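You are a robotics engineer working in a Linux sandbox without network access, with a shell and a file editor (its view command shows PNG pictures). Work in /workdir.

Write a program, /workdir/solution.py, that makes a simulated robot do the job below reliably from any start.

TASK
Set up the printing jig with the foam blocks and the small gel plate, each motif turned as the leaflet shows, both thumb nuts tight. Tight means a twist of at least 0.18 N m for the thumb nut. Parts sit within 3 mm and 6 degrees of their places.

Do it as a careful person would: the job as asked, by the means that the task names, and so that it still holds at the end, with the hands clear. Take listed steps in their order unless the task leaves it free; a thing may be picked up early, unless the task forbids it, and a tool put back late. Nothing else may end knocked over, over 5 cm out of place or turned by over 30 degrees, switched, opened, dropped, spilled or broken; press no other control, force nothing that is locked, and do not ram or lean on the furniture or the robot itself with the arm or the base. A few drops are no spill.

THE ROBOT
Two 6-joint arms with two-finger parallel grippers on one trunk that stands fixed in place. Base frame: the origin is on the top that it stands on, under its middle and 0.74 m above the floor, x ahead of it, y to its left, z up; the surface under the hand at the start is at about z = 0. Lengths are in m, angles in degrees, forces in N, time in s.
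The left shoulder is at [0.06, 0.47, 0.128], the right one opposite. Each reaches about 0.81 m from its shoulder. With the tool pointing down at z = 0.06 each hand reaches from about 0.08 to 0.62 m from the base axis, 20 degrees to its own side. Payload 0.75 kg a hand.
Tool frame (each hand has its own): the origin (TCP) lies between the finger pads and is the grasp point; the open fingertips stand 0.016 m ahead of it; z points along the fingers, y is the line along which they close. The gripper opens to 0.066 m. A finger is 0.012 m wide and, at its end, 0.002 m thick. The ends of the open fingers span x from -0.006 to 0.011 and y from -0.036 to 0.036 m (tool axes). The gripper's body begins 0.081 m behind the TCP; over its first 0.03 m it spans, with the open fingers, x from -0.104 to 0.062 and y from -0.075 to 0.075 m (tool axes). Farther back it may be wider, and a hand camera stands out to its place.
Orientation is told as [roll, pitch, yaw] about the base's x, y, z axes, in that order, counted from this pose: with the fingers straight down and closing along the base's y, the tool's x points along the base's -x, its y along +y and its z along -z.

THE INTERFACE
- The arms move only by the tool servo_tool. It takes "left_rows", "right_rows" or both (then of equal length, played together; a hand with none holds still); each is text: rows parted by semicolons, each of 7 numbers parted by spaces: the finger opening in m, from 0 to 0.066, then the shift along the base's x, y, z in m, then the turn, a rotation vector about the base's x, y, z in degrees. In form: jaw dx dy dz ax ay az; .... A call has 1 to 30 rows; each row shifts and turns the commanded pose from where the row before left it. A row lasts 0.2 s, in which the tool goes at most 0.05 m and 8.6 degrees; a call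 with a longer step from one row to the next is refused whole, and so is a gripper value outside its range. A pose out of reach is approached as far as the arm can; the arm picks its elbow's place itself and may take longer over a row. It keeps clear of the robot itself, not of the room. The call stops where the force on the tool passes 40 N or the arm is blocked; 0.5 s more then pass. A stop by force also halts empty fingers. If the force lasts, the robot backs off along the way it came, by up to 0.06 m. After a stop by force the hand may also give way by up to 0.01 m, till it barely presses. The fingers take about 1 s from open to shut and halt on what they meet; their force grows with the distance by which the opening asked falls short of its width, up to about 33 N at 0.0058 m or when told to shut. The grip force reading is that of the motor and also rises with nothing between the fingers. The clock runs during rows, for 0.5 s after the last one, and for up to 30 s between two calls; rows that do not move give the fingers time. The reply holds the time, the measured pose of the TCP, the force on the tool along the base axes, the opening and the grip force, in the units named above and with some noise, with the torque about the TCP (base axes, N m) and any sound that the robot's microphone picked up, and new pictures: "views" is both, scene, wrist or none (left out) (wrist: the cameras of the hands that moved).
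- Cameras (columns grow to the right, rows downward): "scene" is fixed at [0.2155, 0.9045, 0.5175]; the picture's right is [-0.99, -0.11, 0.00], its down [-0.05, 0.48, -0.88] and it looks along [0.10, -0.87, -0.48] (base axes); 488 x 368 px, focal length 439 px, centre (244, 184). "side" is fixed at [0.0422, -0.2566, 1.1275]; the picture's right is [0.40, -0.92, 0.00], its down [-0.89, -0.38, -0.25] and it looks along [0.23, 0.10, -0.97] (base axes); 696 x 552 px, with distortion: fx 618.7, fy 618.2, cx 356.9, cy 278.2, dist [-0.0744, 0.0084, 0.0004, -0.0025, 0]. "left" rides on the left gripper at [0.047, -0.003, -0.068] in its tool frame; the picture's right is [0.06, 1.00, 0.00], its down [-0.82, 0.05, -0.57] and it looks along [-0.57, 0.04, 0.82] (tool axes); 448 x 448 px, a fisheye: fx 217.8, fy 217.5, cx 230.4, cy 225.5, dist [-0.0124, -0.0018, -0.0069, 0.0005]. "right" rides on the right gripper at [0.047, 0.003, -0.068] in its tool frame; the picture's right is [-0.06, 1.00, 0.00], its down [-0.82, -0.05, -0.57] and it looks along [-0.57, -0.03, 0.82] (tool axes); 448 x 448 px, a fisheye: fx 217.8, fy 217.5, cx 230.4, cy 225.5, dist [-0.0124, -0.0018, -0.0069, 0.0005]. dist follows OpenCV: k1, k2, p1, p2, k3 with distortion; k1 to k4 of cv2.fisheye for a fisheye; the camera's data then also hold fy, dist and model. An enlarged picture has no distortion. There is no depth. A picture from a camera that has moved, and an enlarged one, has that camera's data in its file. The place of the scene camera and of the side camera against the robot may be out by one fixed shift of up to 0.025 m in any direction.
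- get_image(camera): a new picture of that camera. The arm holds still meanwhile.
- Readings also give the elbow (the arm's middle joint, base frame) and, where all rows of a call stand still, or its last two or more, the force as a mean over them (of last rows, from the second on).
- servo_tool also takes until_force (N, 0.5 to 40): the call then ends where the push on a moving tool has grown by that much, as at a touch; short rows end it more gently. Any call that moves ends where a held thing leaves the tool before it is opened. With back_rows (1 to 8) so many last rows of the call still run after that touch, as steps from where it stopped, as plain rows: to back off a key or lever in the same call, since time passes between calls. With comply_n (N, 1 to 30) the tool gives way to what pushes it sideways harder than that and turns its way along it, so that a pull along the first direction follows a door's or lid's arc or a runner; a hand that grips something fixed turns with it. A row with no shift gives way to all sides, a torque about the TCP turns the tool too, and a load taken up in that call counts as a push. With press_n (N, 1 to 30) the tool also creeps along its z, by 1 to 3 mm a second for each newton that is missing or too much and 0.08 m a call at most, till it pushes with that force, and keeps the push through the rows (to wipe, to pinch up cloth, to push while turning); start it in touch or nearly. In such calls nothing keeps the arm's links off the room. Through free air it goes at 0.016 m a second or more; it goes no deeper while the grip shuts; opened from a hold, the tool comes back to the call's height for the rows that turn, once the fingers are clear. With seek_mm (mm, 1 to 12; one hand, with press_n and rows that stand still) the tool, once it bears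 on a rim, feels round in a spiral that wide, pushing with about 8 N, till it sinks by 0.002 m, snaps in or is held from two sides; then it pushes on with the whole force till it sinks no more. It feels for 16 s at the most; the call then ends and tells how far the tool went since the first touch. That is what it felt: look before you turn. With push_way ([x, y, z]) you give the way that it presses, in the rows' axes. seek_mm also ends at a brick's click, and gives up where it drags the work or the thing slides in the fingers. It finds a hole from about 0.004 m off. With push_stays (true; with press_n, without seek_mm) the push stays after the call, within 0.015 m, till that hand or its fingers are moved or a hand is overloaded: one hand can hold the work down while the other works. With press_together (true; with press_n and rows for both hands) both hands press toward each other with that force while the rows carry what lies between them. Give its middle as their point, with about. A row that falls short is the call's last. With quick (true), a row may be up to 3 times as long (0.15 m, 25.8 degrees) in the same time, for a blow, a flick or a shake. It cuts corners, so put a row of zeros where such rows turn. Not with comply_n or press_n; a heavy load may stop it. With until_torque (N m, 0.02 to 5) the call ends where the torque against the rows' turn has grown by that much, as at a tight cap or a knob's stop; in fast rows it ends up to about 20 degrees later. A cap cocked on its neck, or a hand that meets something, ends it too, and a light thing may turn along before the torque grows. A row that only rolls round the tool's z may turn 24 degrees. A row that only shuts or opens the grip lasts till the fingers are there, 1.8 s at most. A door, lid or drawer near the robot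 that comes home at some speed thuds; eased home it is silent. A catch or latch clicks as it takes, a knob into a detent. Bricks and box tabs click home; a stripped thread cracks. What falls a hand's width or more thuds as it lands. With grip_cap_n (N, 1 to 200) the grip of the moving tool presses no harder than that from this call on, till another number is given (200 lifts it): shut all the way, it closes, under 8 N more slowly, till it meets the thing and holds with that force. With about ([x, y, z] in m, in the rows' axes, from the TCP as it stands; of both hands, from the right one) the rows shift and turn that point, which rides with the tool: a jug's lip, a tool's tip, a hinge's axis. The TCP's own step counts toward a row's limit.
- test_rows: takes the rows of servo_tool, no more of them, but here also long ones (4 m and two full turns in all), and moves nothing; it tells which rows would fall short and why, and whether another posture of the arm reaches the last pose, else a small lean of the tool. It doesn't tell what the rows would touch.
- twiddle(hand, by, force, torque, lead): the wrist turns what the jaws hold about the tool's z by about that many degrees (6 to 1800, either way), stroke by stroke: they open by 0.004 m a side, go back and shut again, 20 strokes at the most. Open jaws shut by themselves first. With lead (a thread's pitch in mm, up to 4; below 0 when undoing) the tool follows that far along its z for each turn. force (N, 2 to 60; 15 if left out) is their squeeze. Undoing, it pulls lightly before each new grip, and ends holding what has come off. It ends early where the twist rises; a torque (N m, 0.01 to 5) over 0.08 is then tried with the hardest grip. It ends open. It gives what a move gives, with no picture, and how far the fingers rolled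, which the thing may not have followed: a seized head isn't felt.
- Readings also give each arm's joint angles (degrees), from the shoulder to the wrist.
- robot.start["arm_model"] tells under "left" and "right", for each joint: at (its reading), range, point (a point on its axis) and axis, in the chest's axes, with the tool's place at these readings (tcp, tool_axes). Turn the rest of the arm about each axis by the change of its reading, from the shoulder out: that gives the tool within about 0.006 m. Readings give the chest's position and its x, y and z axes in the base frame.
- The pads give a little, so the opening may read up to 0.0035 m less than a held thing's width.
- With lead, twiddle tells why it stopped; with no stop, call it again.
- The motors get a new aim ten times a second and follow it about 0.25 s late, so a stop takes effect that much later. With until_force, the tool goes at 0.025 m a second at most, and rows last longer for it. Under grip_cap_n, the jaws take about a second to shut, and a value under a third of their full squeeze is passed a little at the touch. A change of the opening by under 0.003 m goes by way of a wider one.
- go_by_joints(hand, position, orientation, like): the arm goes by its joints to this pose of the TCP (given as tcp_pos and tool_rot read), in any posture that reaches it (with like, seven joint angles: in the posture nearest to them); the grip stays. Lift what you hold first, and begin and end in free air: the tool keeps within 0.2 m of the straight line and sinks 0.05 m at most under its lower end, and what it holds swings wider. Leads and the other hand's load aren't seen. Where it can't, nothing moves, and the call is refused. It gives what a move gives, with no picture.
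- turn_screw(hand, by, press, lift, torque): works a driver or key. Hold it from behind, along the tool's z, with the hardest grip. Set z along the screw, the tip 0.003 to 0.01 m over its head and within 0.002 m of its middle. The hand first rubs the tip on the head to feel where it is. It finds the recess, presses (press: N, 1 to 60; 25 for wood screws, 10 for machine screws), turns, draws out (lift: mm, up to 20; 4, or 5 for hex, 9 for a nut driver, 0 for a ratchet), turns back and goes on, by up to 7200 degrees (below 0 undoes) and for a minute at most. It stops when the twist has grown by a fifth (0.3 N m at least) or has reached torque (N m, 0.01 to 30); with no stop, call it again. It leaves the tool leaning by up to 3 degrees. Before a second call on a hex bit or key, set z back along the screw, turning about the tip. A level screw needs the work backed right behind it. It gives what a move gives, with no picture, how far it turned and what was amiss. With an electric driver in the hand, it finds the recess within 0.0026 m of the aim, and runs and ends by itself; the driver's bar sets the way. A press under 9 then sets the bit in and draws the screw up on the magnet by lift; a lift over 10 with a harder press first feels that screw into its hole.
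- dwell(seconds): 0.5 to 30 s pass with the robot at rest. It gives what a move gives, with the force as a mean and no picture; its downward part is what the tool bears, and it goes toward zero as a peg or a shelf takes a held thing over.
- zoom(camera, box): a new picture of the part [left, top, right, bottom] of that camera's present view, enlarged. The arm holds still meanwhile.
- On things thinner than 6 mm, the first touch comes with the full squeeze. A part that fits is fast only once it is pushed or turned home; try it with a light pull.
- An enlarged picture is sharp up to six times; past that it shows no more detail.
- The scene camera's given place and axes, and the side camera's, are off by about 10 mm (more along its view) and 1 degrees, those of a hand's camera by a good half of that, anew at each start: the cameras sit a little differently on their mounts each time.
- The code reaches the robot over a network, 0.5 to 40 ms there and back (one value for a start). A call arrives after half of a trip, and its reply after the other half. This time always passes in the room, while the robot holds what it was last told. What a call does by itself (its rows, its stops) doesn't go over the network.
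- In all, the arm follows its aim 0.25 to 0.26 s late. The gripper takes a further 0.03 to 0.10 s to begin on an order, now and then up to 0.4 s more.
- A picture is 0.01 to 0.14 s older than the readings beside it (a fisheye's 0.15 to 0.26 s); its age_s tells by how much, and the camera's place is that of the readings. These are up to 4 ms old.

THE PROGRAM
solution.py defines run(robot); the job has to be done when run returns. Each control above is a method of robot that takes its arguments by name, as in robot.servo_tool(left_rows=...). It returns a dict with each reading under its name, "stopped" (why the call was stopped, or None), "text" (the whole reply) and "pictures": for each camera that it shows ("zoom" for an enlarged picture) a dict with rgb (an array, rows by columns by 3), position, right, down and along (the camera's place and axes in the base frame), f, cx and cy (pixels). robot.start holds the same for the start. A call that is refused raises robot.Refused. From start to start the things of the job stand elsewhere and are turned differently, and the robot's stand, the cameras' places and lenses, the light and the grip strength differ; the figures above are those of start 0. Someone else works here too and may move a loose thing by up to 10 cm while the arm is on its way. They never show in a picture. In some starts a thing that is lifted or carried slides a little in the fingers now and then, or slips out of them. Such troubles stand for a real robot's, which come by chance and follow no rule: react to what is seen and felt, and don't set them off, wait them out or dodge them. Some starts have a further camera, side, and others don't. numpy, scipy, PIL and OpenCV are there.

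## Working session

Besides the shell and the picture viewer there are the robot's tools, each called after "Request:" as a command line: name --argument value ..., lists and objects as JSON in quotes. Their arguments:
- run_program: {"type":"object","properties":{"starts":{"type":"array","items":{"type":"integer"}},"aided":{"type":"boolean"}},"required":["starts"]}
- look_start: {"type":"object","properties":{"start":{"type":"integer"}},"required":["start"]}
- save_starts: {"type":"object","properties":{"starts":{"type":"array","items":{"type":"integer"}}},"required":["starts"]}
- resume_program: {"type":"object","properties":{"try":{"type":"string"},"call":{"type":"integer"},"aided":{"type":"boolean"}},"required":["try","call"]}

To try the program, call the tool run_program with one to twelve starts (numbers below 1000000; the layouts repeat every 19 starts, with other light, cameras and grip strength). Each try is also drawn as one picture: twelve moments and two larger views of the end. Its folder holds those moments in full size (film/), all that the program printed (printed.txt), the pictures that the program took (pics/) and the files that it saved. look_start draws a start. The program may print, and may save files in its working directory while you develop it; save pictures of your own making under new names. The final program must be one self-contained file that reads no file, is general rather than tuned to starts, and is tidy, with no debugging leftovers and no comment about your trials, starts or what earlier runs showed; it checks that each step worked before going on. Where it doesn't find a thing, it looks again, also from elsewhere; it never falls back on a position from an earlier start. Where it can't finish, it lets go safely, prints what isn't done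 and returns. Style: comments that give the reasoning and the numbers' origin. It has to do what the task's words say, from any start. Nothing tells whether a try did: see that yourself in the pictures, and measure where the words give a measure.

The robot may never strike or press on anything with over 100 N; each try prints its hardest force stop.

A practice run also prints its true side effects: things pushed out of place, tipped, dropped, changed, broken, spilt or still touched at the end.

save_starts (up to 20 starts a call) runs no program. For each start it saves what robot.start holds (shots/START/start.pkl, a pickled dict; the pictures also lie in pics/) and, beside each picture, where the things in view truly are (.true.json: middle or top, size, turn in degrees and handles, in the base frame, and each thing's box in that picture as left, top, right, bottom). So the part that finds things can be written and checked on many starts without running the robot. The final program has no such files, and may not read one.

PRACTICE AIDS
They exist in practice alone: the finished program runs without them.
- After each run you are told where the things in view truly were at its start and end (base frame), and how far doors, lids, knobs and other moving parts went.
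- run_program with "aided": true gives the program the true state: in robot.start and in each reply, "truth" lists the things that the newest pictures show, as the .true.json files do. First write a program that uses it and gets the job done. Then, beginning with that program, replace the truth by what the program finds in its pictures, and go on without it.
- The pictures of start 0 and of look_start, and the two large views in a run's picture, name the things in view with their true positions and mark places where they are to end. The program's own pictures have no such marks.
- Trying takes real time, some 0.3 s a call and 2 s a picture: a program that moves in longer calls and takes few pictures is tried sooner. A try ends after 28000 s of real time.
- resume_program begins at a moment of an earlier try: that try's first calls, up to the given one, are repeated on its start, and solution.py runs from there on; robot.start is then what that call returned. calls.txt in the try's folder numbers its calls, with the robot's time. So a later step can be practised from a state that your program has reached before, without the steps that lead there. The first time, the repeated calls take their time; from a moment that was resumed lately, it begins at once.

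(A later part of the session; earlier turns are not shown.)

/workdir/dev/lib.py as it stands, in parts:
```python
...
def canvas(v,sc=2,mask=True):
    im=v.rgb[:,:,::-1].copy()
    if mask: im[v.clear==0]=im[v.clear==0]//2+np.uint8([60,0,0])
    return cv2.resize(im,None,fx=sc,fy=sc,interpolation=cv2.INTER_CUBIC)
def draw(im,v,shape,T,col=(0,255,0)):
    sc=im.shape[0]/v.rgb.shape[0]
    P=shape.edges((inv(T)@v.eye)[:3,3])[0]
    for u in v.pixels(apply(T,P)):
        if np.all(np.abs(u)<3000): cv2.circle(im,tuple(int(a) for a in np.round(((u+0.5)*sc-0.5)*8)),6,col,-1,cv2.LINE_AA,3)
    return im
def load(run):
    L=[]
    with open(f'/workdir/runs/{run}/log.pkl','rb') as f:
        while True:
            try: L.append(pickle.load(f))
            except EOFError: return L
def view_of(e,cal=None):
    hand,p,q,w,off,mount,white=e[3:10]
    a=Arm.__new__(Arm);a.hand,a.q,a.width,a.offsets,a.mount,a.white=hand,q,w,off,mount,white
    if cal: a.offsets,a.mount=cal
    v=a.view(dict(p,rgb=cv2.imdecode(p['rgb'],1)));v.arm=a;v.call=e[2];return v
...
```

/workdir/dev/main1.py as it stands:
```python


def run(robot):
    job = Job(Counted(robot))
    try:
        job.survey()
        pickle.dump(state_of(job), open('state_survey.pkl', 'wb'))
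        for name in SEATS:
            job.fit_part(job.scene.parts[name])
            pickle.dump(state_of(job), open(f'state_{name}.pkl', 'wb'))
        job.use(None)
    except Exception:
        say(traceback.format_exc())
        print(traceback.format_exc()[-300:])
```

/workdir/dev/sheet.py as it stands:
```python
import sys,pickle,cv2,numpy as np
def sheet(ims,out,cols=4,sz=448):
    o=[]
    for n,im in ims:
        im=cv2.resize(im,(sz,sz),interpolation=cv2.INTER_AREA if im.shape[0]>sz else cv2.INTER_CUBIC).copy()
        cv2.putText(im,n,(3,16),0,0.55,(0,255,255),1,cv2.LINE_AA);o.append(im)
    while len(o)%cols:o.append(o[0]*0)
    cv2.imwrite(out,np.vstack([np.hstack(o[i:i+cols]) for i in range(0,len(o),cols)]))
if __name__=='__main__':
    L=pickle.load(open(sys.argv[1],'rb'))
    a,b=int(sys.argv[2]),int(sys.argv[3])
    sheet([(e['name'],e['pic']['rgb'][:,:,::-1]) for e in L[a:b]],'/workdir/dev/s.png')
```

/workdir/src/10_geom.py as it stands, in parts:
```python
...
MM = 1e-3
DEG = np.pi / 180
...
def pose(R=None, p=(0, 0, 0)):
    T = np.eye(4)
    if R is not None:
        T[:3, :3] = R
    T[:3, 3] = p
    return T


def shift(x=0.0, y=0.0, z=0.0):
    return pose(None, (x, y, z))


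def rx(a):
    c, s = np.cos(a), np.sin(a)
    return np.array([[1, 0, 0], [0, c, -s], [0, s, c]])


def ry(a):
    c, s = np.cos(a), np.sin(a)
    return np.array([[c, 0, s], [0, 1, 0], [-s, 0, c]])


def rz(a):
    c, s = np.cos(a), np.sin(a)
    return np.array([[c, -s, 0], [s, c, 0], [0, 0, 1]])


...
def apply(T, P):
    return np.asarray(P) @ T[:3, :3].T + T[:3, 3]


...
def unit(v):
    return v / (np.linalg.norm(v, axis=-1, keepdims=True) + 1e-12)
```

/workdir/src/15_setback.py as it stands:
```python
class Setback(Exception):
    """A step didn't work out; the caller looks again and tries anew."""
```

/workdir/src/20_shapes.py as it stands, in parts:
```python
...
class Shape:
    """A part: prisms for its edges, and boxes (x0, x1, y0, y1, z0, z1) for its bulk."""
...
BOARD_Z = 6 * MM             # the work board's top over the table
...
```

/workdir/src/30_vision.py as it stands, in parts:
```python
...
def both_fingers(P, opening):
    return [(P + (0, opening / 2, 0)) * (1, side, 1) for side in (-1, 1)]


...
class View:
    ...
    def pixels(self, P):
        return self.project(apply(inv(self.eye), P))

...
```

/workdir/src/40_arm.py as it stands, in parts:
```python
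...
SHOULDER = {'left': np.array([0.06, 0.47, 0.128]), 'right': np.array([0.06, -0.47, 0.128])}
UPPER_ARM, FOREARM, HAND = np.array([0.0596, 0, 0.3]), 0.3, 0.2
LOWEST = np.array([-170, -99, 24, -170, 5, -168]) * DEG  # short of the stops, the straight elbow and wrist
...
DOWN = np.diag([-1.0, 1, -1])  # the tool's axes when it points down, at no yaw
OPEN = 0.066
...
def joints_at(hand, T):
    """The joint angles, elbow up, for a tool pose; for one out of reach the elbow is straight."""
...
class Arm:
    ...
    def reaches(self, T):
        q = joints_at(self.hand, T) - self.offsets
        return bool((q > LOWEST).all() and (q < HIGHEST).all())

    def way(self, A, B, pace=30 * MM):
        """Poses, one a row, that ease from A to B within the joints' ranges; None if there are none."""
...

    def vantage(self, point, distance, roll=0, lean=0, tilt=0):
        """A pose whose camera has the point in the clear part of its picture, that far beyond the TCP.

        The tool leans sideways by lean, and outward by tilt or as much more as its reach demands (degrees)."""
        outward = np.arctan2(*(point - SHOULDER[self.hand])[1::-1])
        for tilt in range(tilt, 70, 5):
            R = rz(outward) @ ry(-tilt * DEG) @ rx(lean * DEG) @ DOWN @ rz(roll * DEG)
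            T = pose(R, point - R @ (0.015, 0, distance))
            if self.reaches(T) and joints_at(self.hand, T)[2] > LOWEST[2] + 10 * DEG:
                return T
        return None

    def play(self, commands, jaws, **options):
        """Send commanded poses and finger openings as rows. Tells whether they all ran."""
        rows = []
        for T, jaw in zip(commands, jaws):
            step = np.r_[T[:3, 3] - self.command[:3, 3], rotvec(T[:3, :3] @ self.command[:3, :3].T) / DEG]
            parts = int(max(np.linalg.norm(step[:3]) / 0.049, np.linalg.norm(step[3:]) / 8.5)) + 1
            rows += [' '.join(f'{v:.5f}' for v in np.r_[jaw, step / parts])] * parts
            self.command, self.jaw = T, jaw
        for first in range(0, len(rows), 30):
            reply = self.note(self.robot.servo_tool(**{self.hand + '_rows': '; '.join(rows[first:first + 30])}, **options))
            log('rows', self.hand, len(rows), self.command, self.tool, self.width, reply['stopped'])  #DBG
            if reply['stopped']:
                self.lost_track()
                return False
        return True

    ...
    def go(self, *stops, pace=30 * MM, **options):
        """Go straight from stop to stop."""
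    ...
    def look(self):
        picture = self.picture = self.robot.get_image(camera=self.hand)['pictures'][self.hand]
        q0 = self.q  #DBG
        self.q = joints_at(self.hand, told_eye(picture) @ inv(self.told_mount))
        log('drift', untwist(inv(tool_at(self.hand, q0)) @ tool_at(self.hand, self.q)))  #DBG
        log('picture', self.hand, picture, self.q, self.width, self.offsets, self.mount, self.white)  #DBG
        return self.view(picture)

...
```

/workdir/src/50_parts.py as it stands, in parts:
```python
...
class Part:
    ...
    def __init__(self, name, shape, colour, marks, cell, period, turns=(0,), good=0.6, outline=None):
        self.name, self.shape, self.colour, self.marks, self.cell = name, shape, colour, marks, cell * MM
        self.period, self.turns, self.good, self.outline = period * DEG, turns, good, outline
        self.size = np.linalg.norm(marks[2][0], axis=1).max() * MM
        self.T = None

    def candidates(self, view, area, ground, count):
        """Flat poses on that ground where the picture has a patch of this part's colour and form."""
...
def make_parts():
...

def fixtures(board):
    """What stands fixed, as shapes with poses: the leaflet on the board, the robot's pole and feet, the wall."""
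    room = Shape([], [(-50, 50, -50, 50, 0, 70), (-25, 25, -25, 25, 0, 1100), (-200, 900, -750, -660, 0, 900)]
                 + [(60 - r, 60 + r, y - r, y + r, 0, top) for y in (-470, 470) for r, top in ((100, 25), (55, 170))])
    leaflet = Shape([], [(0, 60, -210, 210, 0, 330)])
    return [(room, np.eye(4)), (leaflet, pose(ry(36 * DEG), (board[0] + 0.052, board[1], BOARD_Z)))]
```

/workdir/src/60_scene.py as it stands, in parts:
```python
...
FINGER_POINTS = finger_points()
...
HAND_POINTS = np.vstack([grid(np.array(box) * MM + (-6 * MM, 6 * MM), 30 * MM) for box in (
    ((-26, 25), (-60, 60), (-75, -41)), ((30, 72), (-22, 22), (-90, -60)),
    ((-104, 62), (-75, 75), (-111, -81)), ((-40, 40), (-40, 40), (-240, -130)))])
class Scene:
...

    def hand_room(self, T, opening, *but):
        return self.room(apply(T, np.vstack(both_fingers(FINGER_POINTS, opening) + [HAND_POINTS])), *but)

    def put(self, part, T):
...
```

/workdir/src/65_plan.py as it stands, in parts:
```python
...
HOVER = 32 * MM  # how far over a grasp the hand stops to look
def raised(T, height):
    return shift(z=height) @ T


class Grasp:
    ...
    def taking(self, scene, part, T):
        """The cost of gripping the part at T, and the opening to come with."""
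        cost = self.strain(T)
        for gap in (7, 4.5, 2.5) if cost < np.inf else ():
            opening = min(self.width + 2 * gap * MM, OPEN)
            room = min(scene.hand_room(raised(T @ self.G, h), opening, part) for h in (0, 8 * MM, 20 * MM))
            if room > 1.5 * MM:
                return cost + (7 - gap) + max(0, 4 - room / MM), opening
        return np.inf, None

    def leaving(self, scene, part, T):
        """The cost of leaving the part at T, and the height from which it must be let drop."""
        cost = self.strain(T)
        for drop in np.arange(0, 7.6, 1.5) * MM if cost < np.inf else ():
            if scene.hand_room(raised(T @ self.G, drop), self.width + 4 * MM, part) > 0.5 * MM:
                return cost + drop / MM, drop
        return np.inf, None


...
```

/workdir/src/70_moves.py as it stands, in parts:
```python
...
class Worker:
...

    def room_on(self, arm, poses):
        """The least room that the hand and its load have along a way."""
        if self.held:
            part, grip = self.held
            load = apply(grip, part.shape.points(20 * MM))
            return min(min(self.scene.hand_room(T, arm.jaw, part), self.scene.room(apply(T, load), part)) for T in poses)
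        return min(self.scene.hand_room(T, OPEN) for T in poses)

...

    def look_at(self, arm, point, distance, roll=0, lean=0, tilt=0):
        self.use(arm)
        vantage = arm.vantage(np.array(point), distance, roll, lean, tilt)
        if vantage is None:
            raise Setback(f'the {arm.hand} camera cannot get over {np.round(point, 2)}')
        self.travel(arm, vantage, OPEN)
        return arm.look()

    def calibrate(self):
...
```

View /workdir/dev/s.png

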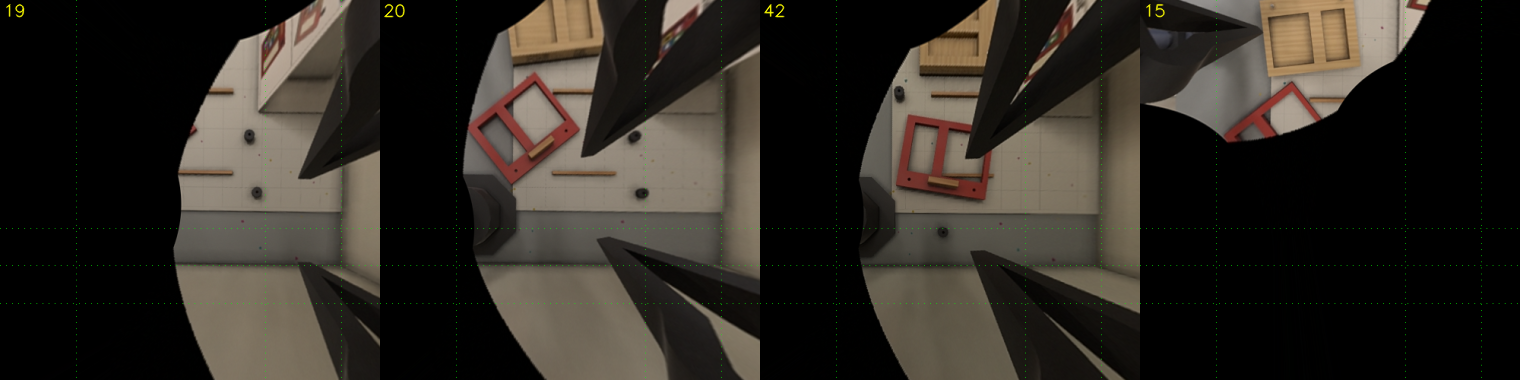

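```bash
cd /workdir && python3 - <<'E'
p='src/50_parts.py';s=open(p).read()
i=s.index('def fixtures(')
s=s[:i]+'''def fixtures(board):
    """What stands fixed, as shapes with poses: the robot's pole and feet; and, placed from the board's middle,
    the walls on the right and behind, the two rails for the frame, and the leaflet on its stand."""
    robot = Shape([], [(-50, 50, -50, 50, 0, 70), (-25, 25, -25, 25, 0, 1100)]
                  + [(60 - r, 60 + r, y - r, y + r, 0, top) for y in (-470, 470) for r, top in ((98, 25), (55, 100))])
    walls = Shape([], [(-900, 400, -800, -600, 0, 900), (277, 400, -800, 900, 0, 900)])
    rails = Shape([], [(-172, 0, y - 6, y + 6, 0, 14) for y in (-144, -358)])
    leaflet = Shape([], [(0, 20, -210, 210, 0, 330)])
    return [(robot, np.eye(4)), (walls, shift(*board)), (rails, shift(*board)),
            (leaflet, shift(*board) @ pose(ry(36 * DEG), (0.052, 0, BOARD_Z)))]
'''
open(p,'w').write(s)
p='src/60_scene.py';s=open(p).read()
s=s.replace('''    def hand_room(self, T, opening, *but):
        return self.room(apply(T, np.vstack(both_fingers(FINGER_POINTS, opening) + [HAND_POINTS])), *but)
''','''    def arm_room(self, arm, T, opening, *but):
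        """The room that an arm has at a tool pose. Near its shoulder, its upper arm leans back toward the wall."""
        q = joints_at(arm.hand, T)
        upper_end = SHOULDER[arm.hand] + rz(q[0]) @ ry(q[1]) @ (0, 0, UPPER_ARM[2])
        points = [apply(T, np.vstack(both_fingers(FINGER_POINTS, opening) + [HAND_POINTS])), upper_end - (0, 0.055, 0)]
        return self.room(np.vstack(points), *but)
''')
open(p,'w').write(s)
p='src/65_plan.py';s=open(p).read()
s=s.replace("room = min(scene.hand_room(raised(T @ self.G, h), opening, part) for h in (0, 8 * MM, 20 * MM))","room = min(scene.arm_room(self.arm, raised(T @ self.G, h), opening, part) for h in (0, 10 * MM, HOVER))")
s=s.replace("scene.hand_room(raised(T @ self.G, drop)","scene.arm_room(self.arm, raised(T @ self.G, drop)")
open(p,'w').write(s)
p='src/75_fitting.py';s=open(p).read()
s=s.replace("scene.hand_room(","scene.arm_room(arm, ")
open(p,'w').write(s)
p='src/70_moves.py';s=open(p).read()
i=s.index('    def room_on(');j=s.index('    def look_at(')
s=s[:i]+'''    def room_at(self, arm, T):
        """The room that the arm and its load have at a tool pose."""
        if not self.held:
            return self.scene.arm_room(arm, T, OPEN)
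        part, grip = self.held
        return min(self.scene.arm_room(arm, T, arm.width, part), self.scene.room(apply(T @ grip, part.hull), part))

    def routes(self, arm, start, goal):
        """Stops for ways up, across and down, the lowest first: what slips out should not fall far."""
        shoulder = SHOULDER[arm.hand]
        middle = unit(sum(unit((T[:3, 3] - shoulder) * (1, 1, 0)) for T in (start, goal)))
        heights = min(start[2, 3], goal[2, 3]) + np.array([0, 15, 30, 45, 60, 80, 110, 150]) * MM
        # Far out or close in, the arm may have no room to turn the hand; it then does so at a middling reach.
        for reach in (None, 0.42, 0.33):
            for height in heights:
                A, B = (raised(T, max(0, height - T[2, 3])) for T in (start, goal))
                via = reach and np.r_[(shoulder + reach * middle)[:2], max(A[2, 3], B[2, 3])]
                yield [A, B] if reach is None else [A, pose(A[:3, :3], via), pose(B[:3, :3], via), B]

    def travel(self, arm, goal, jaw=None):
        start, best = arm.tool, (-np.inf, None)
        for stops in self.routes(arm, start, goal):
            ways = [arm.way(A, B) for A, B in zip([start] + stops, stops + [goal])]
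            if None not in ways:
                room = min(self.room_at(arm, T) for T in stops[:1] + sum(ways[1:-1], []))
                best = max(best, (room, stops), key=lambda b: b[0])
                if room > 10 * MM:
                    break
        if best[0] < min(3 * MM, self.room_at(arm, start) - MM):
            raise Setback(f'the {arm.hand} arm has no clear way to {np.round(goal[:3, 3], 3)}')
        if not arm.go(*best[1], goal, jaw=jaw, pace=(30 if self.held else 42) * MM):
            raise Setback(f'the {arm.hand} arm met something on its way')

'''+s[j:]
s=s.replace('''        vantage = arm.vantage(np.array(point), distance, roll, lean, tilt)
        if vantage is None:
            raise Setback(f'the {arm.hand} camera cannot get over {np.round(point, 2)}')
        self.travel(arm, vantage, OPEN)
        return arm.look()
''','''        for T in arm.vantages(np.array(point), distance, roll, lean, tilt):
            if self.room_at(arm, T) > 15 * MM:
                self.travel(arm, T, OPEN)
                return arm.look()
        raise Setback(f'the {arm.hand} camera cannot get over {np.round(point, 2)}')
''')
open(p,'w').write(s)
p='src/40_arm.py';s=open(p).read()
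i=s.index('    def vantage(');j=s.index('    def play(')
s=s[:i]+'''    def vantages(self, point, distance, roll, lean, tilt):
        """Poses in reach whose camera has the point in the clear part of its picture, that far beyond the TCP.

        The tool is rolled, leans sideways, and tilts outward by as near to tilt as it can (all in degrees)."""
        outward = np.arctan2(*(point - SHOULDER[self.hand])[1::-1])
        for angle in sorted(range(-40, 70, 5), key=lambda a: abs(a - tilt)):
            R = rz(outward) @ ry(-angle * DEG) @ rx(lean * DEG) @ DOWN @ rz(roll * DEG)
            T = pose(R, point - R @ (0.015, 0, distance))
            if self.reaches(T) and joints_at(self.hand, T)[2] > LOWEST[2] + 10 * DEG:
                yield T

'''+s[j:]
open(p,'w').write(s)
p='src/50_parts.py';s=open(p).read()
s=s.replace("""        self.T = None

    def candidates""","""        self.hull, self.T = shape.points(15 * MM), None

    def candidates""")
open(p,'w').write(s)
E
python3 dev/t6.py | grep -c FAIL; python3 build.py dev/main1.py
```

```text
0
1393 lines
```

Request:
run_program --starts '[1]'

```text
start 1: the program ran to its end; ended at 171 s after 72 calls; force stops 0; side effects: none; picture: runs/013_start1/film.png
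truly, at the start (base frame, m): printing jig middle [0.314, 0.002, 0.025], turned -90.0 degrees; pink heart block middle [0.232, 0.377, 0.017], turned 7.0 degrees; green tree block middle [0.436, 0.361, 0.017], turned -131.0 degrees; yellow house block middle [0.397, 0.277, 0.017], turned -166.0 degrees; blue fish block middle [0.161, 0.12, 0.017], turned -59.0 degrees; purple moon block middle [0.391, 0.198, 0.017], turned -91.0 degrees; orange boat block middle [0.304, 0.16, 0.017], turned 177.0 degrees; black lock bar middle [0.157, 0.273, 0.016], turned 50.0 degrees; small gel plate middle [0.266, 0.508, 0.015], turned -161.0 degrees; red paper frame middle [0.289, -0.318, 0.025], turned 171.0 degrees; thumb nut middle [0.173, -0.162, 0.014], turned 127.0 degrees; thumb nut middle [0.285, -0.506, 0.008], turned 9.0 degrees; white work board middle [0.423, 0.002, 0.007], turned -90.0 degrees; leaflet middle [0.572, 0.002, 0.139], turned -90.0 degrees
truly, at the end (base frame, m): printing jig middle [0.314, 0.002, 0.025], turned -90.0 degrees; pink heart block middle [0.232, 0.377, 0.017], turned 7.0 degrees; green tree block middle [0.339, 0.021, 0.029], turned -91.0 degrees; yellow house block middle [0.397, 0.277, 0.017], turned -166.0 degrees; blue fish block middle [0.161, 0.12, 0.017], turned -59.0 degrees; purple moon block middle [0.391, 0.198, 0.017], turned -91.0 degrees; orange boat block middle [0.304, 0.16, 0.017], turned 177.0 degrees; black lock bar middle [0.157, 0.273, 0.016], turned 50.0 degrees; small gel plate middle [0.266, 0.508, 0.015], turned -161.0 degrees; red paper frame middle [0.289, -0.318, 0.025], turned 171.0 degrees; thumb nut middle [0.173, -0.162, 0.014], turned 127.0 degrees; thumb nut middle [0.285, -0.506, 0.008], turned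 9.0 degrees; white work board middle [0.423, 0.002, 0.007], turned -90.0 degrees; leaflet middle [0.572, 0.002, 0.139], turned -90.0 degrees
t call last):
  File "solution.py", line 1328, in run
    job.fit_part(job.scene.parts[name])
    ~~~~~~~~~~~~^^^^^^^^^^^^^^^^^^^^^^^
  File "solution.py", line 1319, in fit_part
    raise Setback(f'the {part.name} does not go into its place')
<run_path>.Setback: the tree does not go into its place
```

```bash
cd /workdir && sed 's/array//g;s/np.float64//g' runs/013_start1/say.txt | sed -n '3,34p' | cut -c1-220
```

```text
[51 118s p22] board [422.  -2.]
[51 118s p22] spot frame 5 (([ 284.53, -321.79,   19.29]), (170.70251178272792), (0.8519406983486218))
[51 118s p22] spot heart 1 (([231.2 , 374.82,  22.92]), (5.74016323205527), (0.8564642338659411))
[51 118s p22] spot tree 3 (([434.53, 357.88,  23.3 ]), (-131.68799537270405), (0.8609723425269484))
[51 118s p22] spot house 4 (([394.9 , 272.84,  21.44]), (-165.93217689315819), (0.8512694928628374))
[51 118s p22] spot fish 4 (([158.07, 117.4 ,  22.36]), (-59.33134010696285), (0.8621281492967527))
[51 118s p22] spot moon 5 (([389.02, 196.04,  21.87]), (-91.10788097089359), (0.8609717362811614))
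[51 118s p22] spot boat 6 (([302.56, 157.12,  24.42]), (176.19636191879778), (0.8539000555408005))
[51 118s p22] spot gel 1 (([264.63, 502.28,  22.26]), (21.31884295271721), (0.5021233558126535))
[51 118s p22] spot bar 3 (([155.76, 270.62,  24.65]), (49.62058654860027), (0.8474142929473032))
[51 118s p22] spot nut 10 (([ 169.04, -164.9 ,   22.77]), (0.00281703585999901), (0.8653130232339877))
[51 118s p22] spot other nut 8 (([ 276.78, -509.4 ,   20.9 ]), (-0.08981198267690539), (0.861229976238785))
[51 118s p22] plan tree ('left', 0, 0, 9.5) 1.75
[56 149s p23] seen tree [0.99 1.32 0.35] [ 1.47  0.46 -0.32] tilt 1.47 z 22.98 0.05
[60 154s p23] grip [ 0.33  0.62 -0.03] width 38.60
[62 159s p24] hold tree 87 0.77 [-0.25  0.4   0.49] [-0.36 -1.68  0.36] tip in part [ -0.6    0.63 -11.22] w 38.60
[64 162s p24]   at [-3. -3.  5.] -> [-3.68 -2.72  4.92] [ 0.22 -0.13 -0.02]
[65 164s p24]   at [3. 3. 5.] -> [ 1.36 -1.8   1.8 ] [-0.8   0.64 -0.17]
[66 165s p24]   at [3.  3.  0.5] -> [ 1.45 -1.8   1.5 ] [-0.8   0.64 -0.17]
[70 169s p25] PLACED tree drop 0.50 [ 1.08 -4.51 -3.57] [ 0.92  1.53 -0.42]
[70 169s p25] plan tree ('left', 0, 0, 6) 5.48
[72 171s p26] seen tree [-0.46 -0.64 -0.01] [ 0.17  0.06 -0.61] tilt 0.87 z 35.28 None
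[72 171s p26] SETBACK no grasp brings the tree to its place
[72 171s p26] SETBACK no grasp brings the tree to its place
[72 171s p26] SETBACK no grasp brings the tree to its place
[72 171s p26] Traceback (most recent call last):
  File "solution.py", line 1328, in run
    job.fit_part(job.scene.parts[name])
    ~~~~~~~~~~~~^^^^^^^^^^^^^^^^^^^^^^^
  File "solution.py", line 1319, in fit_part
    raise Setback(f'the {part.name} does not go into its place')
<run_path>.Setback: the tree does not go into its place
```

```bash
cd /workdir && cat >> dev/lib.py <<'E'
def overlays(run,sc=3):
    """pictures with the fits logged after them"""
    out=[];P=make_parts()
    for e in load(run):
        if e[0]=='picture': v=view_of(e);v.fits=[];out.append(v)
        if e[0] in('locate','hold') and e[5]: out[-1].fits.append((e[3],)+tuple(e[5]))
    return out
def drawn(v,sc=3):
    im=canvas(v,sc,False);P=make_parts()
    for n,T,se,sh in v.fits: draw(im,v,P[n].shape,T,(0,255,0) if n!='jig' else (255,255,0))
    return im
def crop(v,c,im,r=45):
    k=im.shape[0]/448;u=(v.pixels(np.array(c))*k).astype(int);r=int(r*k);im=cv2.copyMakeBorder(im,r,r,r,r,0);return im[max(u[1],0):u[1]+2*r,max(u[0],0):u[0]+2*r]
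E
python3 - <<'E'
exec(open('/workdir/dev/lib.py').read())
V=overlays('013_start1')[22:25]
ims=[(str(v.call),crop(v,[f for f in v.fits if f[0]=='tree'][0][1][:3,3],drawn(v,4),90)) for v in V]
sheet(ims,'dev/s.png',3,520)
E
```

```text
(no output)
```

```bash
cd /workdir && ls && wc -l src/*.py dev/*.py && cat src/10_geom.py src/15_setback.py src/20_shapes.py
```

```text
build.py
dev
pics
runs
shots
solution.py
src
start0
    85 src/10_geom.py
     4 src/15_setback.py
   170 src/20_shapes.py
   225 src/30_vision.py
   211 src/40_arm.py
   100 src/50_parts.py
    34 src/55_calib.py
    99 src/60_scene.py
   115 src/65_plan.py
   194 src/70_moves.py
    82 src/75_fitting.py
    26 dev/base0.py
    16 dev/cal1.py
    15 dev/cal2.py
    31 dev/cal3.py
    12 dev/cal4.py
    15 dev/cal5.py
    26 dev/cal6.py
    10 dev/col.py
    84 dev/core.py
    58 dev/dbg.py
    16 dev/fing1.py
    42 dev/fing2.py
    29 dev/fing3.py
    31 dev/fr1.py
     5 dev/fr2.py
    34 dev/fr3.py
    15 dev/kin0.py
    18 dev/leaf.py
    47 dev/lib.py
    29 dev/m_blk.py
    24 dev/m_blk2.py
    26 dev/m_frame.py
    22 dev/m_jig.py
    18 dev/m_jig2.py
    19 dev/m_rest.py
    14 dev/main1.py
    34 dev/main_survey.py
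    26 dev/meas_jig.py
    18 dev/mont.py
    12 dev/sheet.py
    12 dev/t1.py
     9 dev/t2.py
    35 dev/t3.py
    13 dev/t4.py
    11 dev/t5.py
    21 dev/t6.py
    17 dev/truth.py
    90 dev/vis0.py
  2299 total
import numpy as np
import cv2
from scipy.optimize import least_squares
from scipy.spatial.transform import Rotation

MM = 1e-3
DEG = np.pi / 180
UP = np.array([0.0, 0.0, 1.0])


# ---------------------------------------------------------------- rigid motions

def pose(R=None, p=(0, 0, 0)):
    T = np.eye(4)
    if R is not None:
        T[:3, :3] = R
    T[:3, 3] = p
    return T


def shift(x=0.0, y=0.0, z=0.0):
    return pose(None, (x, y, z))


def rx(a):
    c, s = np.cos(a), np.sin(a)
    return np.array([[1, 0, 0], [0, c, -s], [0, s, c]])


def ry(a):
    c, s = np.cos(a), np.sin(a)
    return np.array([[c, 0, s], [0, 1, 0], [-s, 0, c]])


def rz(a):
    c, s = np.cos(a), np.sin(a)
    return np.array([[c, -s, 0], [s, c, 0], [0, 0, 1]])


def inv(T):
    R = T[:3, :3].T
    return pose(R, -R @ T[:3, 3])


def apply(T, P):
    return np.asarray(P) @ T[:3, :3].T + T[:3, 3]


def rotvec(R):
    return Rotation.from_matrix(R).as_rotvec()


def twist(x):
    """The motion with rotation vector x[:3] and shift x[3:]."""
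    return pose(cv2.Rodrigues(np.asarray(x[:3], float))[0], x[3:6])


def untwist(T):
    return np.r_[rotvec(T[:3, :3]), T[:3, 3]]


def blend(A, B, s):
    """The pose at share s of the straight way from A to B."""
    return A @ twist(s * untwist(inv(A) @ B))


def yaw_of(T):
    return np.arctan2(T[1, 0], T[0, 0])


def tilt_of(T):
    return np.arccos(np.clip(T[2, 2], -1, 1))


def flat(x, y, z, yaw):
    return pose(rz(yaw), (x, y, z))


def wrap(a, period=2 * np.pi):
    return (a + period / 2) % period - period / 2


def unit(v):
    return v / (np.linalg.norm(v, axis=-1, keepdims=True) + 1e-12)



class Setback(Exception):
    """A step didn't work out; the caller looks again and tries anew."""

# ---------------------------------------------------------------- the parts
# Sizes are in mm, measured once from close pictures of the parts. Each part's frame has z up.
# The jig's has its origin in the middle of its top face, x to the small pocket, y to the studs.

def rectangle(x0, x1, y0, y1):
    return [(x0, y0), (x1, y0), (x1, y1), (x0, y1)]


def circle(x, y, r, n=24):
    return [(x + r * np.cos(a), y + r * np.sin(a)) for a in np.arange(n) * 2 * np.pi / n]


def mirrored(half):
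    """A whole outline from its right half, which runs upward and begins and ends on x = 0."""
    return half + [(-x, y) for x, y in half[-2:0:-1]]


def turned(outline):
    """An outline turned a quarter turn clockwise."""
    return [(y, -x) for x, y in outline]


class Prism:
    """An upright prism, or a hole of that form, as the edges that a camera would see of it.

    Without creases only its silhouette counts; radius is the rounding of its edges. cue names a
    quality of colour (see View.cue) that is greater inside the outline, or outside it if reverse."""

    def __init__(self, corners, bottom, top, step, cue=None, reverse=False, hole=False, creases=False,
                 foot=True, uprights=False, radius=0.0):
        self.corners = np.array(corners, float) * MM
        self.cue, self.sense = cue, -1 if reverse else 1
        self.bottom, self.top, self.radius = bottom * MM, top * MM, radius * MM
        self.hole, self.creases, self.foot, self.uprights = hole, creases, foot, uprights
        sides = np.roll(self.corners, -1, 0) - self.corners
        counts = np.maximum(1, np.round(np.linalg.norm(sides, axis=1) / (step * MM))).astype(int)
        self.side = np.repeat(np.arange(len(sides)), counts)
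        share = np.concatenate([(np.arange(n) + 0.5) / n for n in counts])
        self.xy = self.corners[self.side] + share[:, None] * sides[self.side]
        self.along = np.c_[unit(sides), np.zeros(len(sides))]
        self.normal = np.cross(self.along, UP) * (-1 if hole else 1)
        n = max(2, round((top - bottom) / step))
        self.levels = self.bottom + (self.top - self.bottom) * (np.arange(n) + 0.5) / n

    def edges(self, eye):
        """Points on the edges seen from eye, the edges' directions, and directions out of the outline."""
        facing = ((eye[:2] - self.corners) * self.normal[:, :2]).sum(1) > 0
        rows = []
        for z, way, cap_seen in ((self.top, 1, eye[2] > self.top), (self.bottom, -1, eye[2] < self.bottom)):
            use = ((facing | cap_seen) if self.creases else (facing != cap_seen))[self.side]
            P = np.c_[self.xy, np.full(len(self.xy), z)]
            if way < 0:
                use &= self.foot
                if self.hole:  # the floor's edge shows only through the opening
                    at_rim = P + (eye - P) * (self.top - z) / max(eye[2] - z, MM)
                    use &= ((at_rim[:, :2] > self.corners.min(0)) & (at_rim[:, :2] < self.corners.max(0))).all(1)
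            rows.append(np.c_[P, self.along[self.side], self.normal[self.side] + way * UP][use])
        if self.uprights:
            for i in np.flatnonzero(facing != np.roll(facing, 1)):
                out = self.normal[i] + self.normal[i - 1]
                rows.append([np.r_[self.corners[i], z, UP, out] for z in self.levels])
        P, D, out = np.split(np.vstack(rows), 3, axis=1)
        if self.radius:
            across = unit(np.cross(D, eye - P))
            P = P + self.radius * (across * np.sign((across * out).sum(1, keepdims=True)) - out)
        return P, D, out * (-1 if self.hole else 1)


class Shape:
    """A part: prisms for its edges, and boxes (x0, x1, y0, y1, z0, z1) for its bulk."""

    def __init__(self, prisms, boxes):
        self.prisms, self.cues = prisms, [(p.cue, p.sense) for p in prisms]
        self.boxes = np.array(boxes, float).reshape(-1, 3, 2) * MM
        self.low, self.high = self.boxes[:, :, 0].min(0), self.boxes[:, :, 1].max(0)

    def edges(self, eye):
        """As Prism.edges, for all that the part doesn't hide itself, with each point's prism."""
        found = [p.edges(eye) for p in self.prisms]
        P, D, out = (np.vstack(a) for a in zip(*found))
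        owner = np.repeat(np.arange(len(found)), [len(f[0]) for f in found])
        keep = ~self.hides(P, eye, -1.2 * MM)
        return P[keep], D[keep], out[keep], owner[keep]

    def hides(self, P, eye, grown):
        """Which of the points this part, grown by so much, hides from eye (all in its frame)."""
        ray = (eye - P)[:, None]
        ray = np.where(np.abs(ray) < 1e-9, 1e-9, ray)
        a = (self.boxes[:, :, 0] - grown - P[:, None]) / ray
        b = (self.boxes[:, :, 1] + grown - P[:, None]) / ray
        enter, leave = np.minimum(a, b).max(2), np.maximum(a, b).min(2)
        return ((enter < leave) & (leave > 0) & (enter < 1)).any(1)

    def distance(self, P):
        """Distance of points (in its frame) from the part; negative inside it."""
        d = np.maximum(self.boxes[:, :, 0] - P[:, None], P[:, None] - self.boxes[:, :, 1])
        return (np.linalg.norm(np.maximum(d, 0), axis=2) + np.minimum(d.max(2), 0)).min(1)

    def points(self, step=12 * MM):
        """A grid of points over the part's boxes."""
        return np.vstack([grid(box, step) for box in self.boxes])


def grid(box, step):
    axes = [np.linspace(a, b, int(np.ceil((b - a) / step)) + 1) for a, b in box]
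    return np.stack(np.meshgrid(*axes), -1).reshape(-1, 3)


BOARD_Z = 6 * MM             # the work board's top over the table
JIG_Z = BOARD_Z + 22 * MM    # the jig's top
DEPTH = 9 * MM               # of both pockets
BIG = (-94.8, 1.75, -71.35, 49.4)
SMALL = (30.15, 86.85, -71.35, 49.4)
STUDS = ((-80, 72), (80, 72))
STUD_TOP = 16 * MM
PLATE = 8 * MM               # the frame's thickness

JIG = Shape(
    [Prism(rectangle(-110, 110, -91, 91), -15, 0, 6, creases=True)]
    + [Prism(rectangle(*p), -9, 0, 4, hole=True, creases=True) for p in (BIG, SMALL)],
    [(-110, 110, -91, 91, -22, -9), (-110, 110, -91, BIG[2], -9, 0), (-110, 110, BIG[3], 91, -9, 0),
     (-110, BIG[0], -91, 91, -9, 0), (BIG[1], SMALL[0], -91, 91, -9, 0), (SMALL[1], 110, -91, 91, -9, 0)]
    + [(x - 3, x + 3, y - 3, y + 3, 0, 16) for x, y in STUDS])
JIG_OUTLINE = Shape([Prism(rectangle(-110, 110, -91, 91), -15, 0, 6, 'wood')], [(-110, 110, -91, 91, -15, 0)])

# The frame's origin is in the middle of its plate's top face; its windows are 2 mm wider than the pockets.
WINDOWS = ((-97.0, 3.6, -73.5, 51.4), (28.0, 88.9, -73.5, 51.4))
FRAME_BOXES = [(-110, 110, -91, -73.5, -7, 0), (-110, 110, 51.4, 91, -7, 0), (-110, -97, -91, 91, -7, 0),
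               (3.6, 28, -91, 91, -7, 0), (88.9, 110, -91, 91, -7, 0), (-35, 35, 63, 77, 0, 18)]
FRAME = Shape(
    [Prism(rectangle(-110, 110, -91, 91), -7, 0, 5, creases=True),
     Prism(rectangle(-35, 35, 63, 77), 0, 18, 4, 'frame', reverse=True, radius=0.5)]
    + [Prism(rectangle(*w), -7, 0, 5, hole=True, creases=True) for w in WINDOWS]
    + [Prism(circle(x, y, 3.55, 10), -7, 0, 4, hole=True, creases=True, foot=False) for x, y in STUDS], FRAME_BOXES)
FRAME_OUTLINE = Shape(
    [Prism(rectangle(-110, 110, -91, 91), -7, 0, 6, 'frame')]
    + [Prism(rectangle(*w), -7, 0, 6, 'frame', reverse=True, hole=True) for w in WINDOWS], FRAME_BOXES)

# The motifs, upright as on the leaflet: black on house and boat, else white.
# A block's origin is in the middle of its coloured sheet.
MOTIFS = {
    'heart': [mirrored([(0, -14.7), (13.1, 0.4), (14.4, 2.7), (14.7, 5.0), (13.5, 9.2), (11.7, 11.0), (9.7, 12.2),
                        (7.0, 12.5), (4.2, 11.8), (1.2, 9.3), (0, 7.1)])],
    'tree': [mirrored([(0, -15.5), (3.2, -15.5), (3.2, -9.3), (14.5, -9.3), (5.3, 2.1), (9.4, 2.1), (0, 15.6)])],
    'house': [mirrored([(0, -4.2), (2.8, -4.2), (2.8, -14.6), (10.6, -14.6), (10.6, 1.1), (15.6, 1.1), (0, 15.6)])],
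    'fish': [turned(mirrored([(0, -15.6), (9.3, -15.6), (2.7, -7.3), (7.1, -2.4), (8.3, 0.7), (8.8, 5.0), (8.2, 7.9),
                              (6.7, 11.2), (4.2, 13.9), (0, 16.5)]))],
    'moon': [turned(mirrored([(0, -12.8), (4.8, -12.0), (9.0, -9.9), (11.9, -7.0), (13.8, -3.9), (14.9, 0), (15.0, 4.0),
                              (14.2, 7.0), (12.3, 10.8), (10.7, 6.5), (8.9, 3.4), (5.2, 0.3), (0, -0.8)]))],
    'boat': [[(-9.4, -14.2), (9.4, -14.2), (15.5, -6.1), (-15.5, -6.1)], [(-8.2, -4.0), (11.3, -4.0), (-8.2, 15.5)]],
}
BLOCKS = {name: Shape([Prism(rectangle(-19.9, 19.9, -19.9, 19.9), -1.8, 0, 2.5, name)]
                      + [Prism(m, 0, 1.7, 2.5, 'dark', reverse=name not in ('house', 'boat')) for m in motif],
                      [(-20, 20, -20, 20, -20.3, 0)])
          for name, motif in MOTIFS.items()}

# The bar's origin is in the middle of its top; the gel plate's is on its carrier, under the clear gel,
# where a darker rectangle shows.
BAR = Shape([Prism(rectangle(-8, 8, -59, 59), -20.5, 0, 2.5, 'dark', uprights=True, radius=1.5)],
            [(-8, 8, -59, 59, -20.5, 0)])
GEL = Shape([Prism(rectangle(-28, 28, -60, 60), -16, 0, 3, 'gel', uprights=True, radius=1.2),
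             Prism(rectangle(-25, 25, -57, 57), 0, 0, 3, 'dark', foot=False, creases=True)],
            [(-28, 28, -60, 60, -16, 0)])

# The nut's origin is in the middle of its knob's top; the brass collar is below the knob.
NUT = Shape([Prism(circle(0, 0, 12.6), -10, 0, 2.5, 'knob', uprights=True),
             Prism(circle(0, 0, 6.5, 16), -16, -10, 2.5, 'brass', uprights=True)],
            [(-12, 12, -7, 7, -10, 0), (-7, 7, -12, 12, -10, 0), (-10, 10, -10, 10, -10, 0), (-5, 5, -5, 5, -16, -10)])
```

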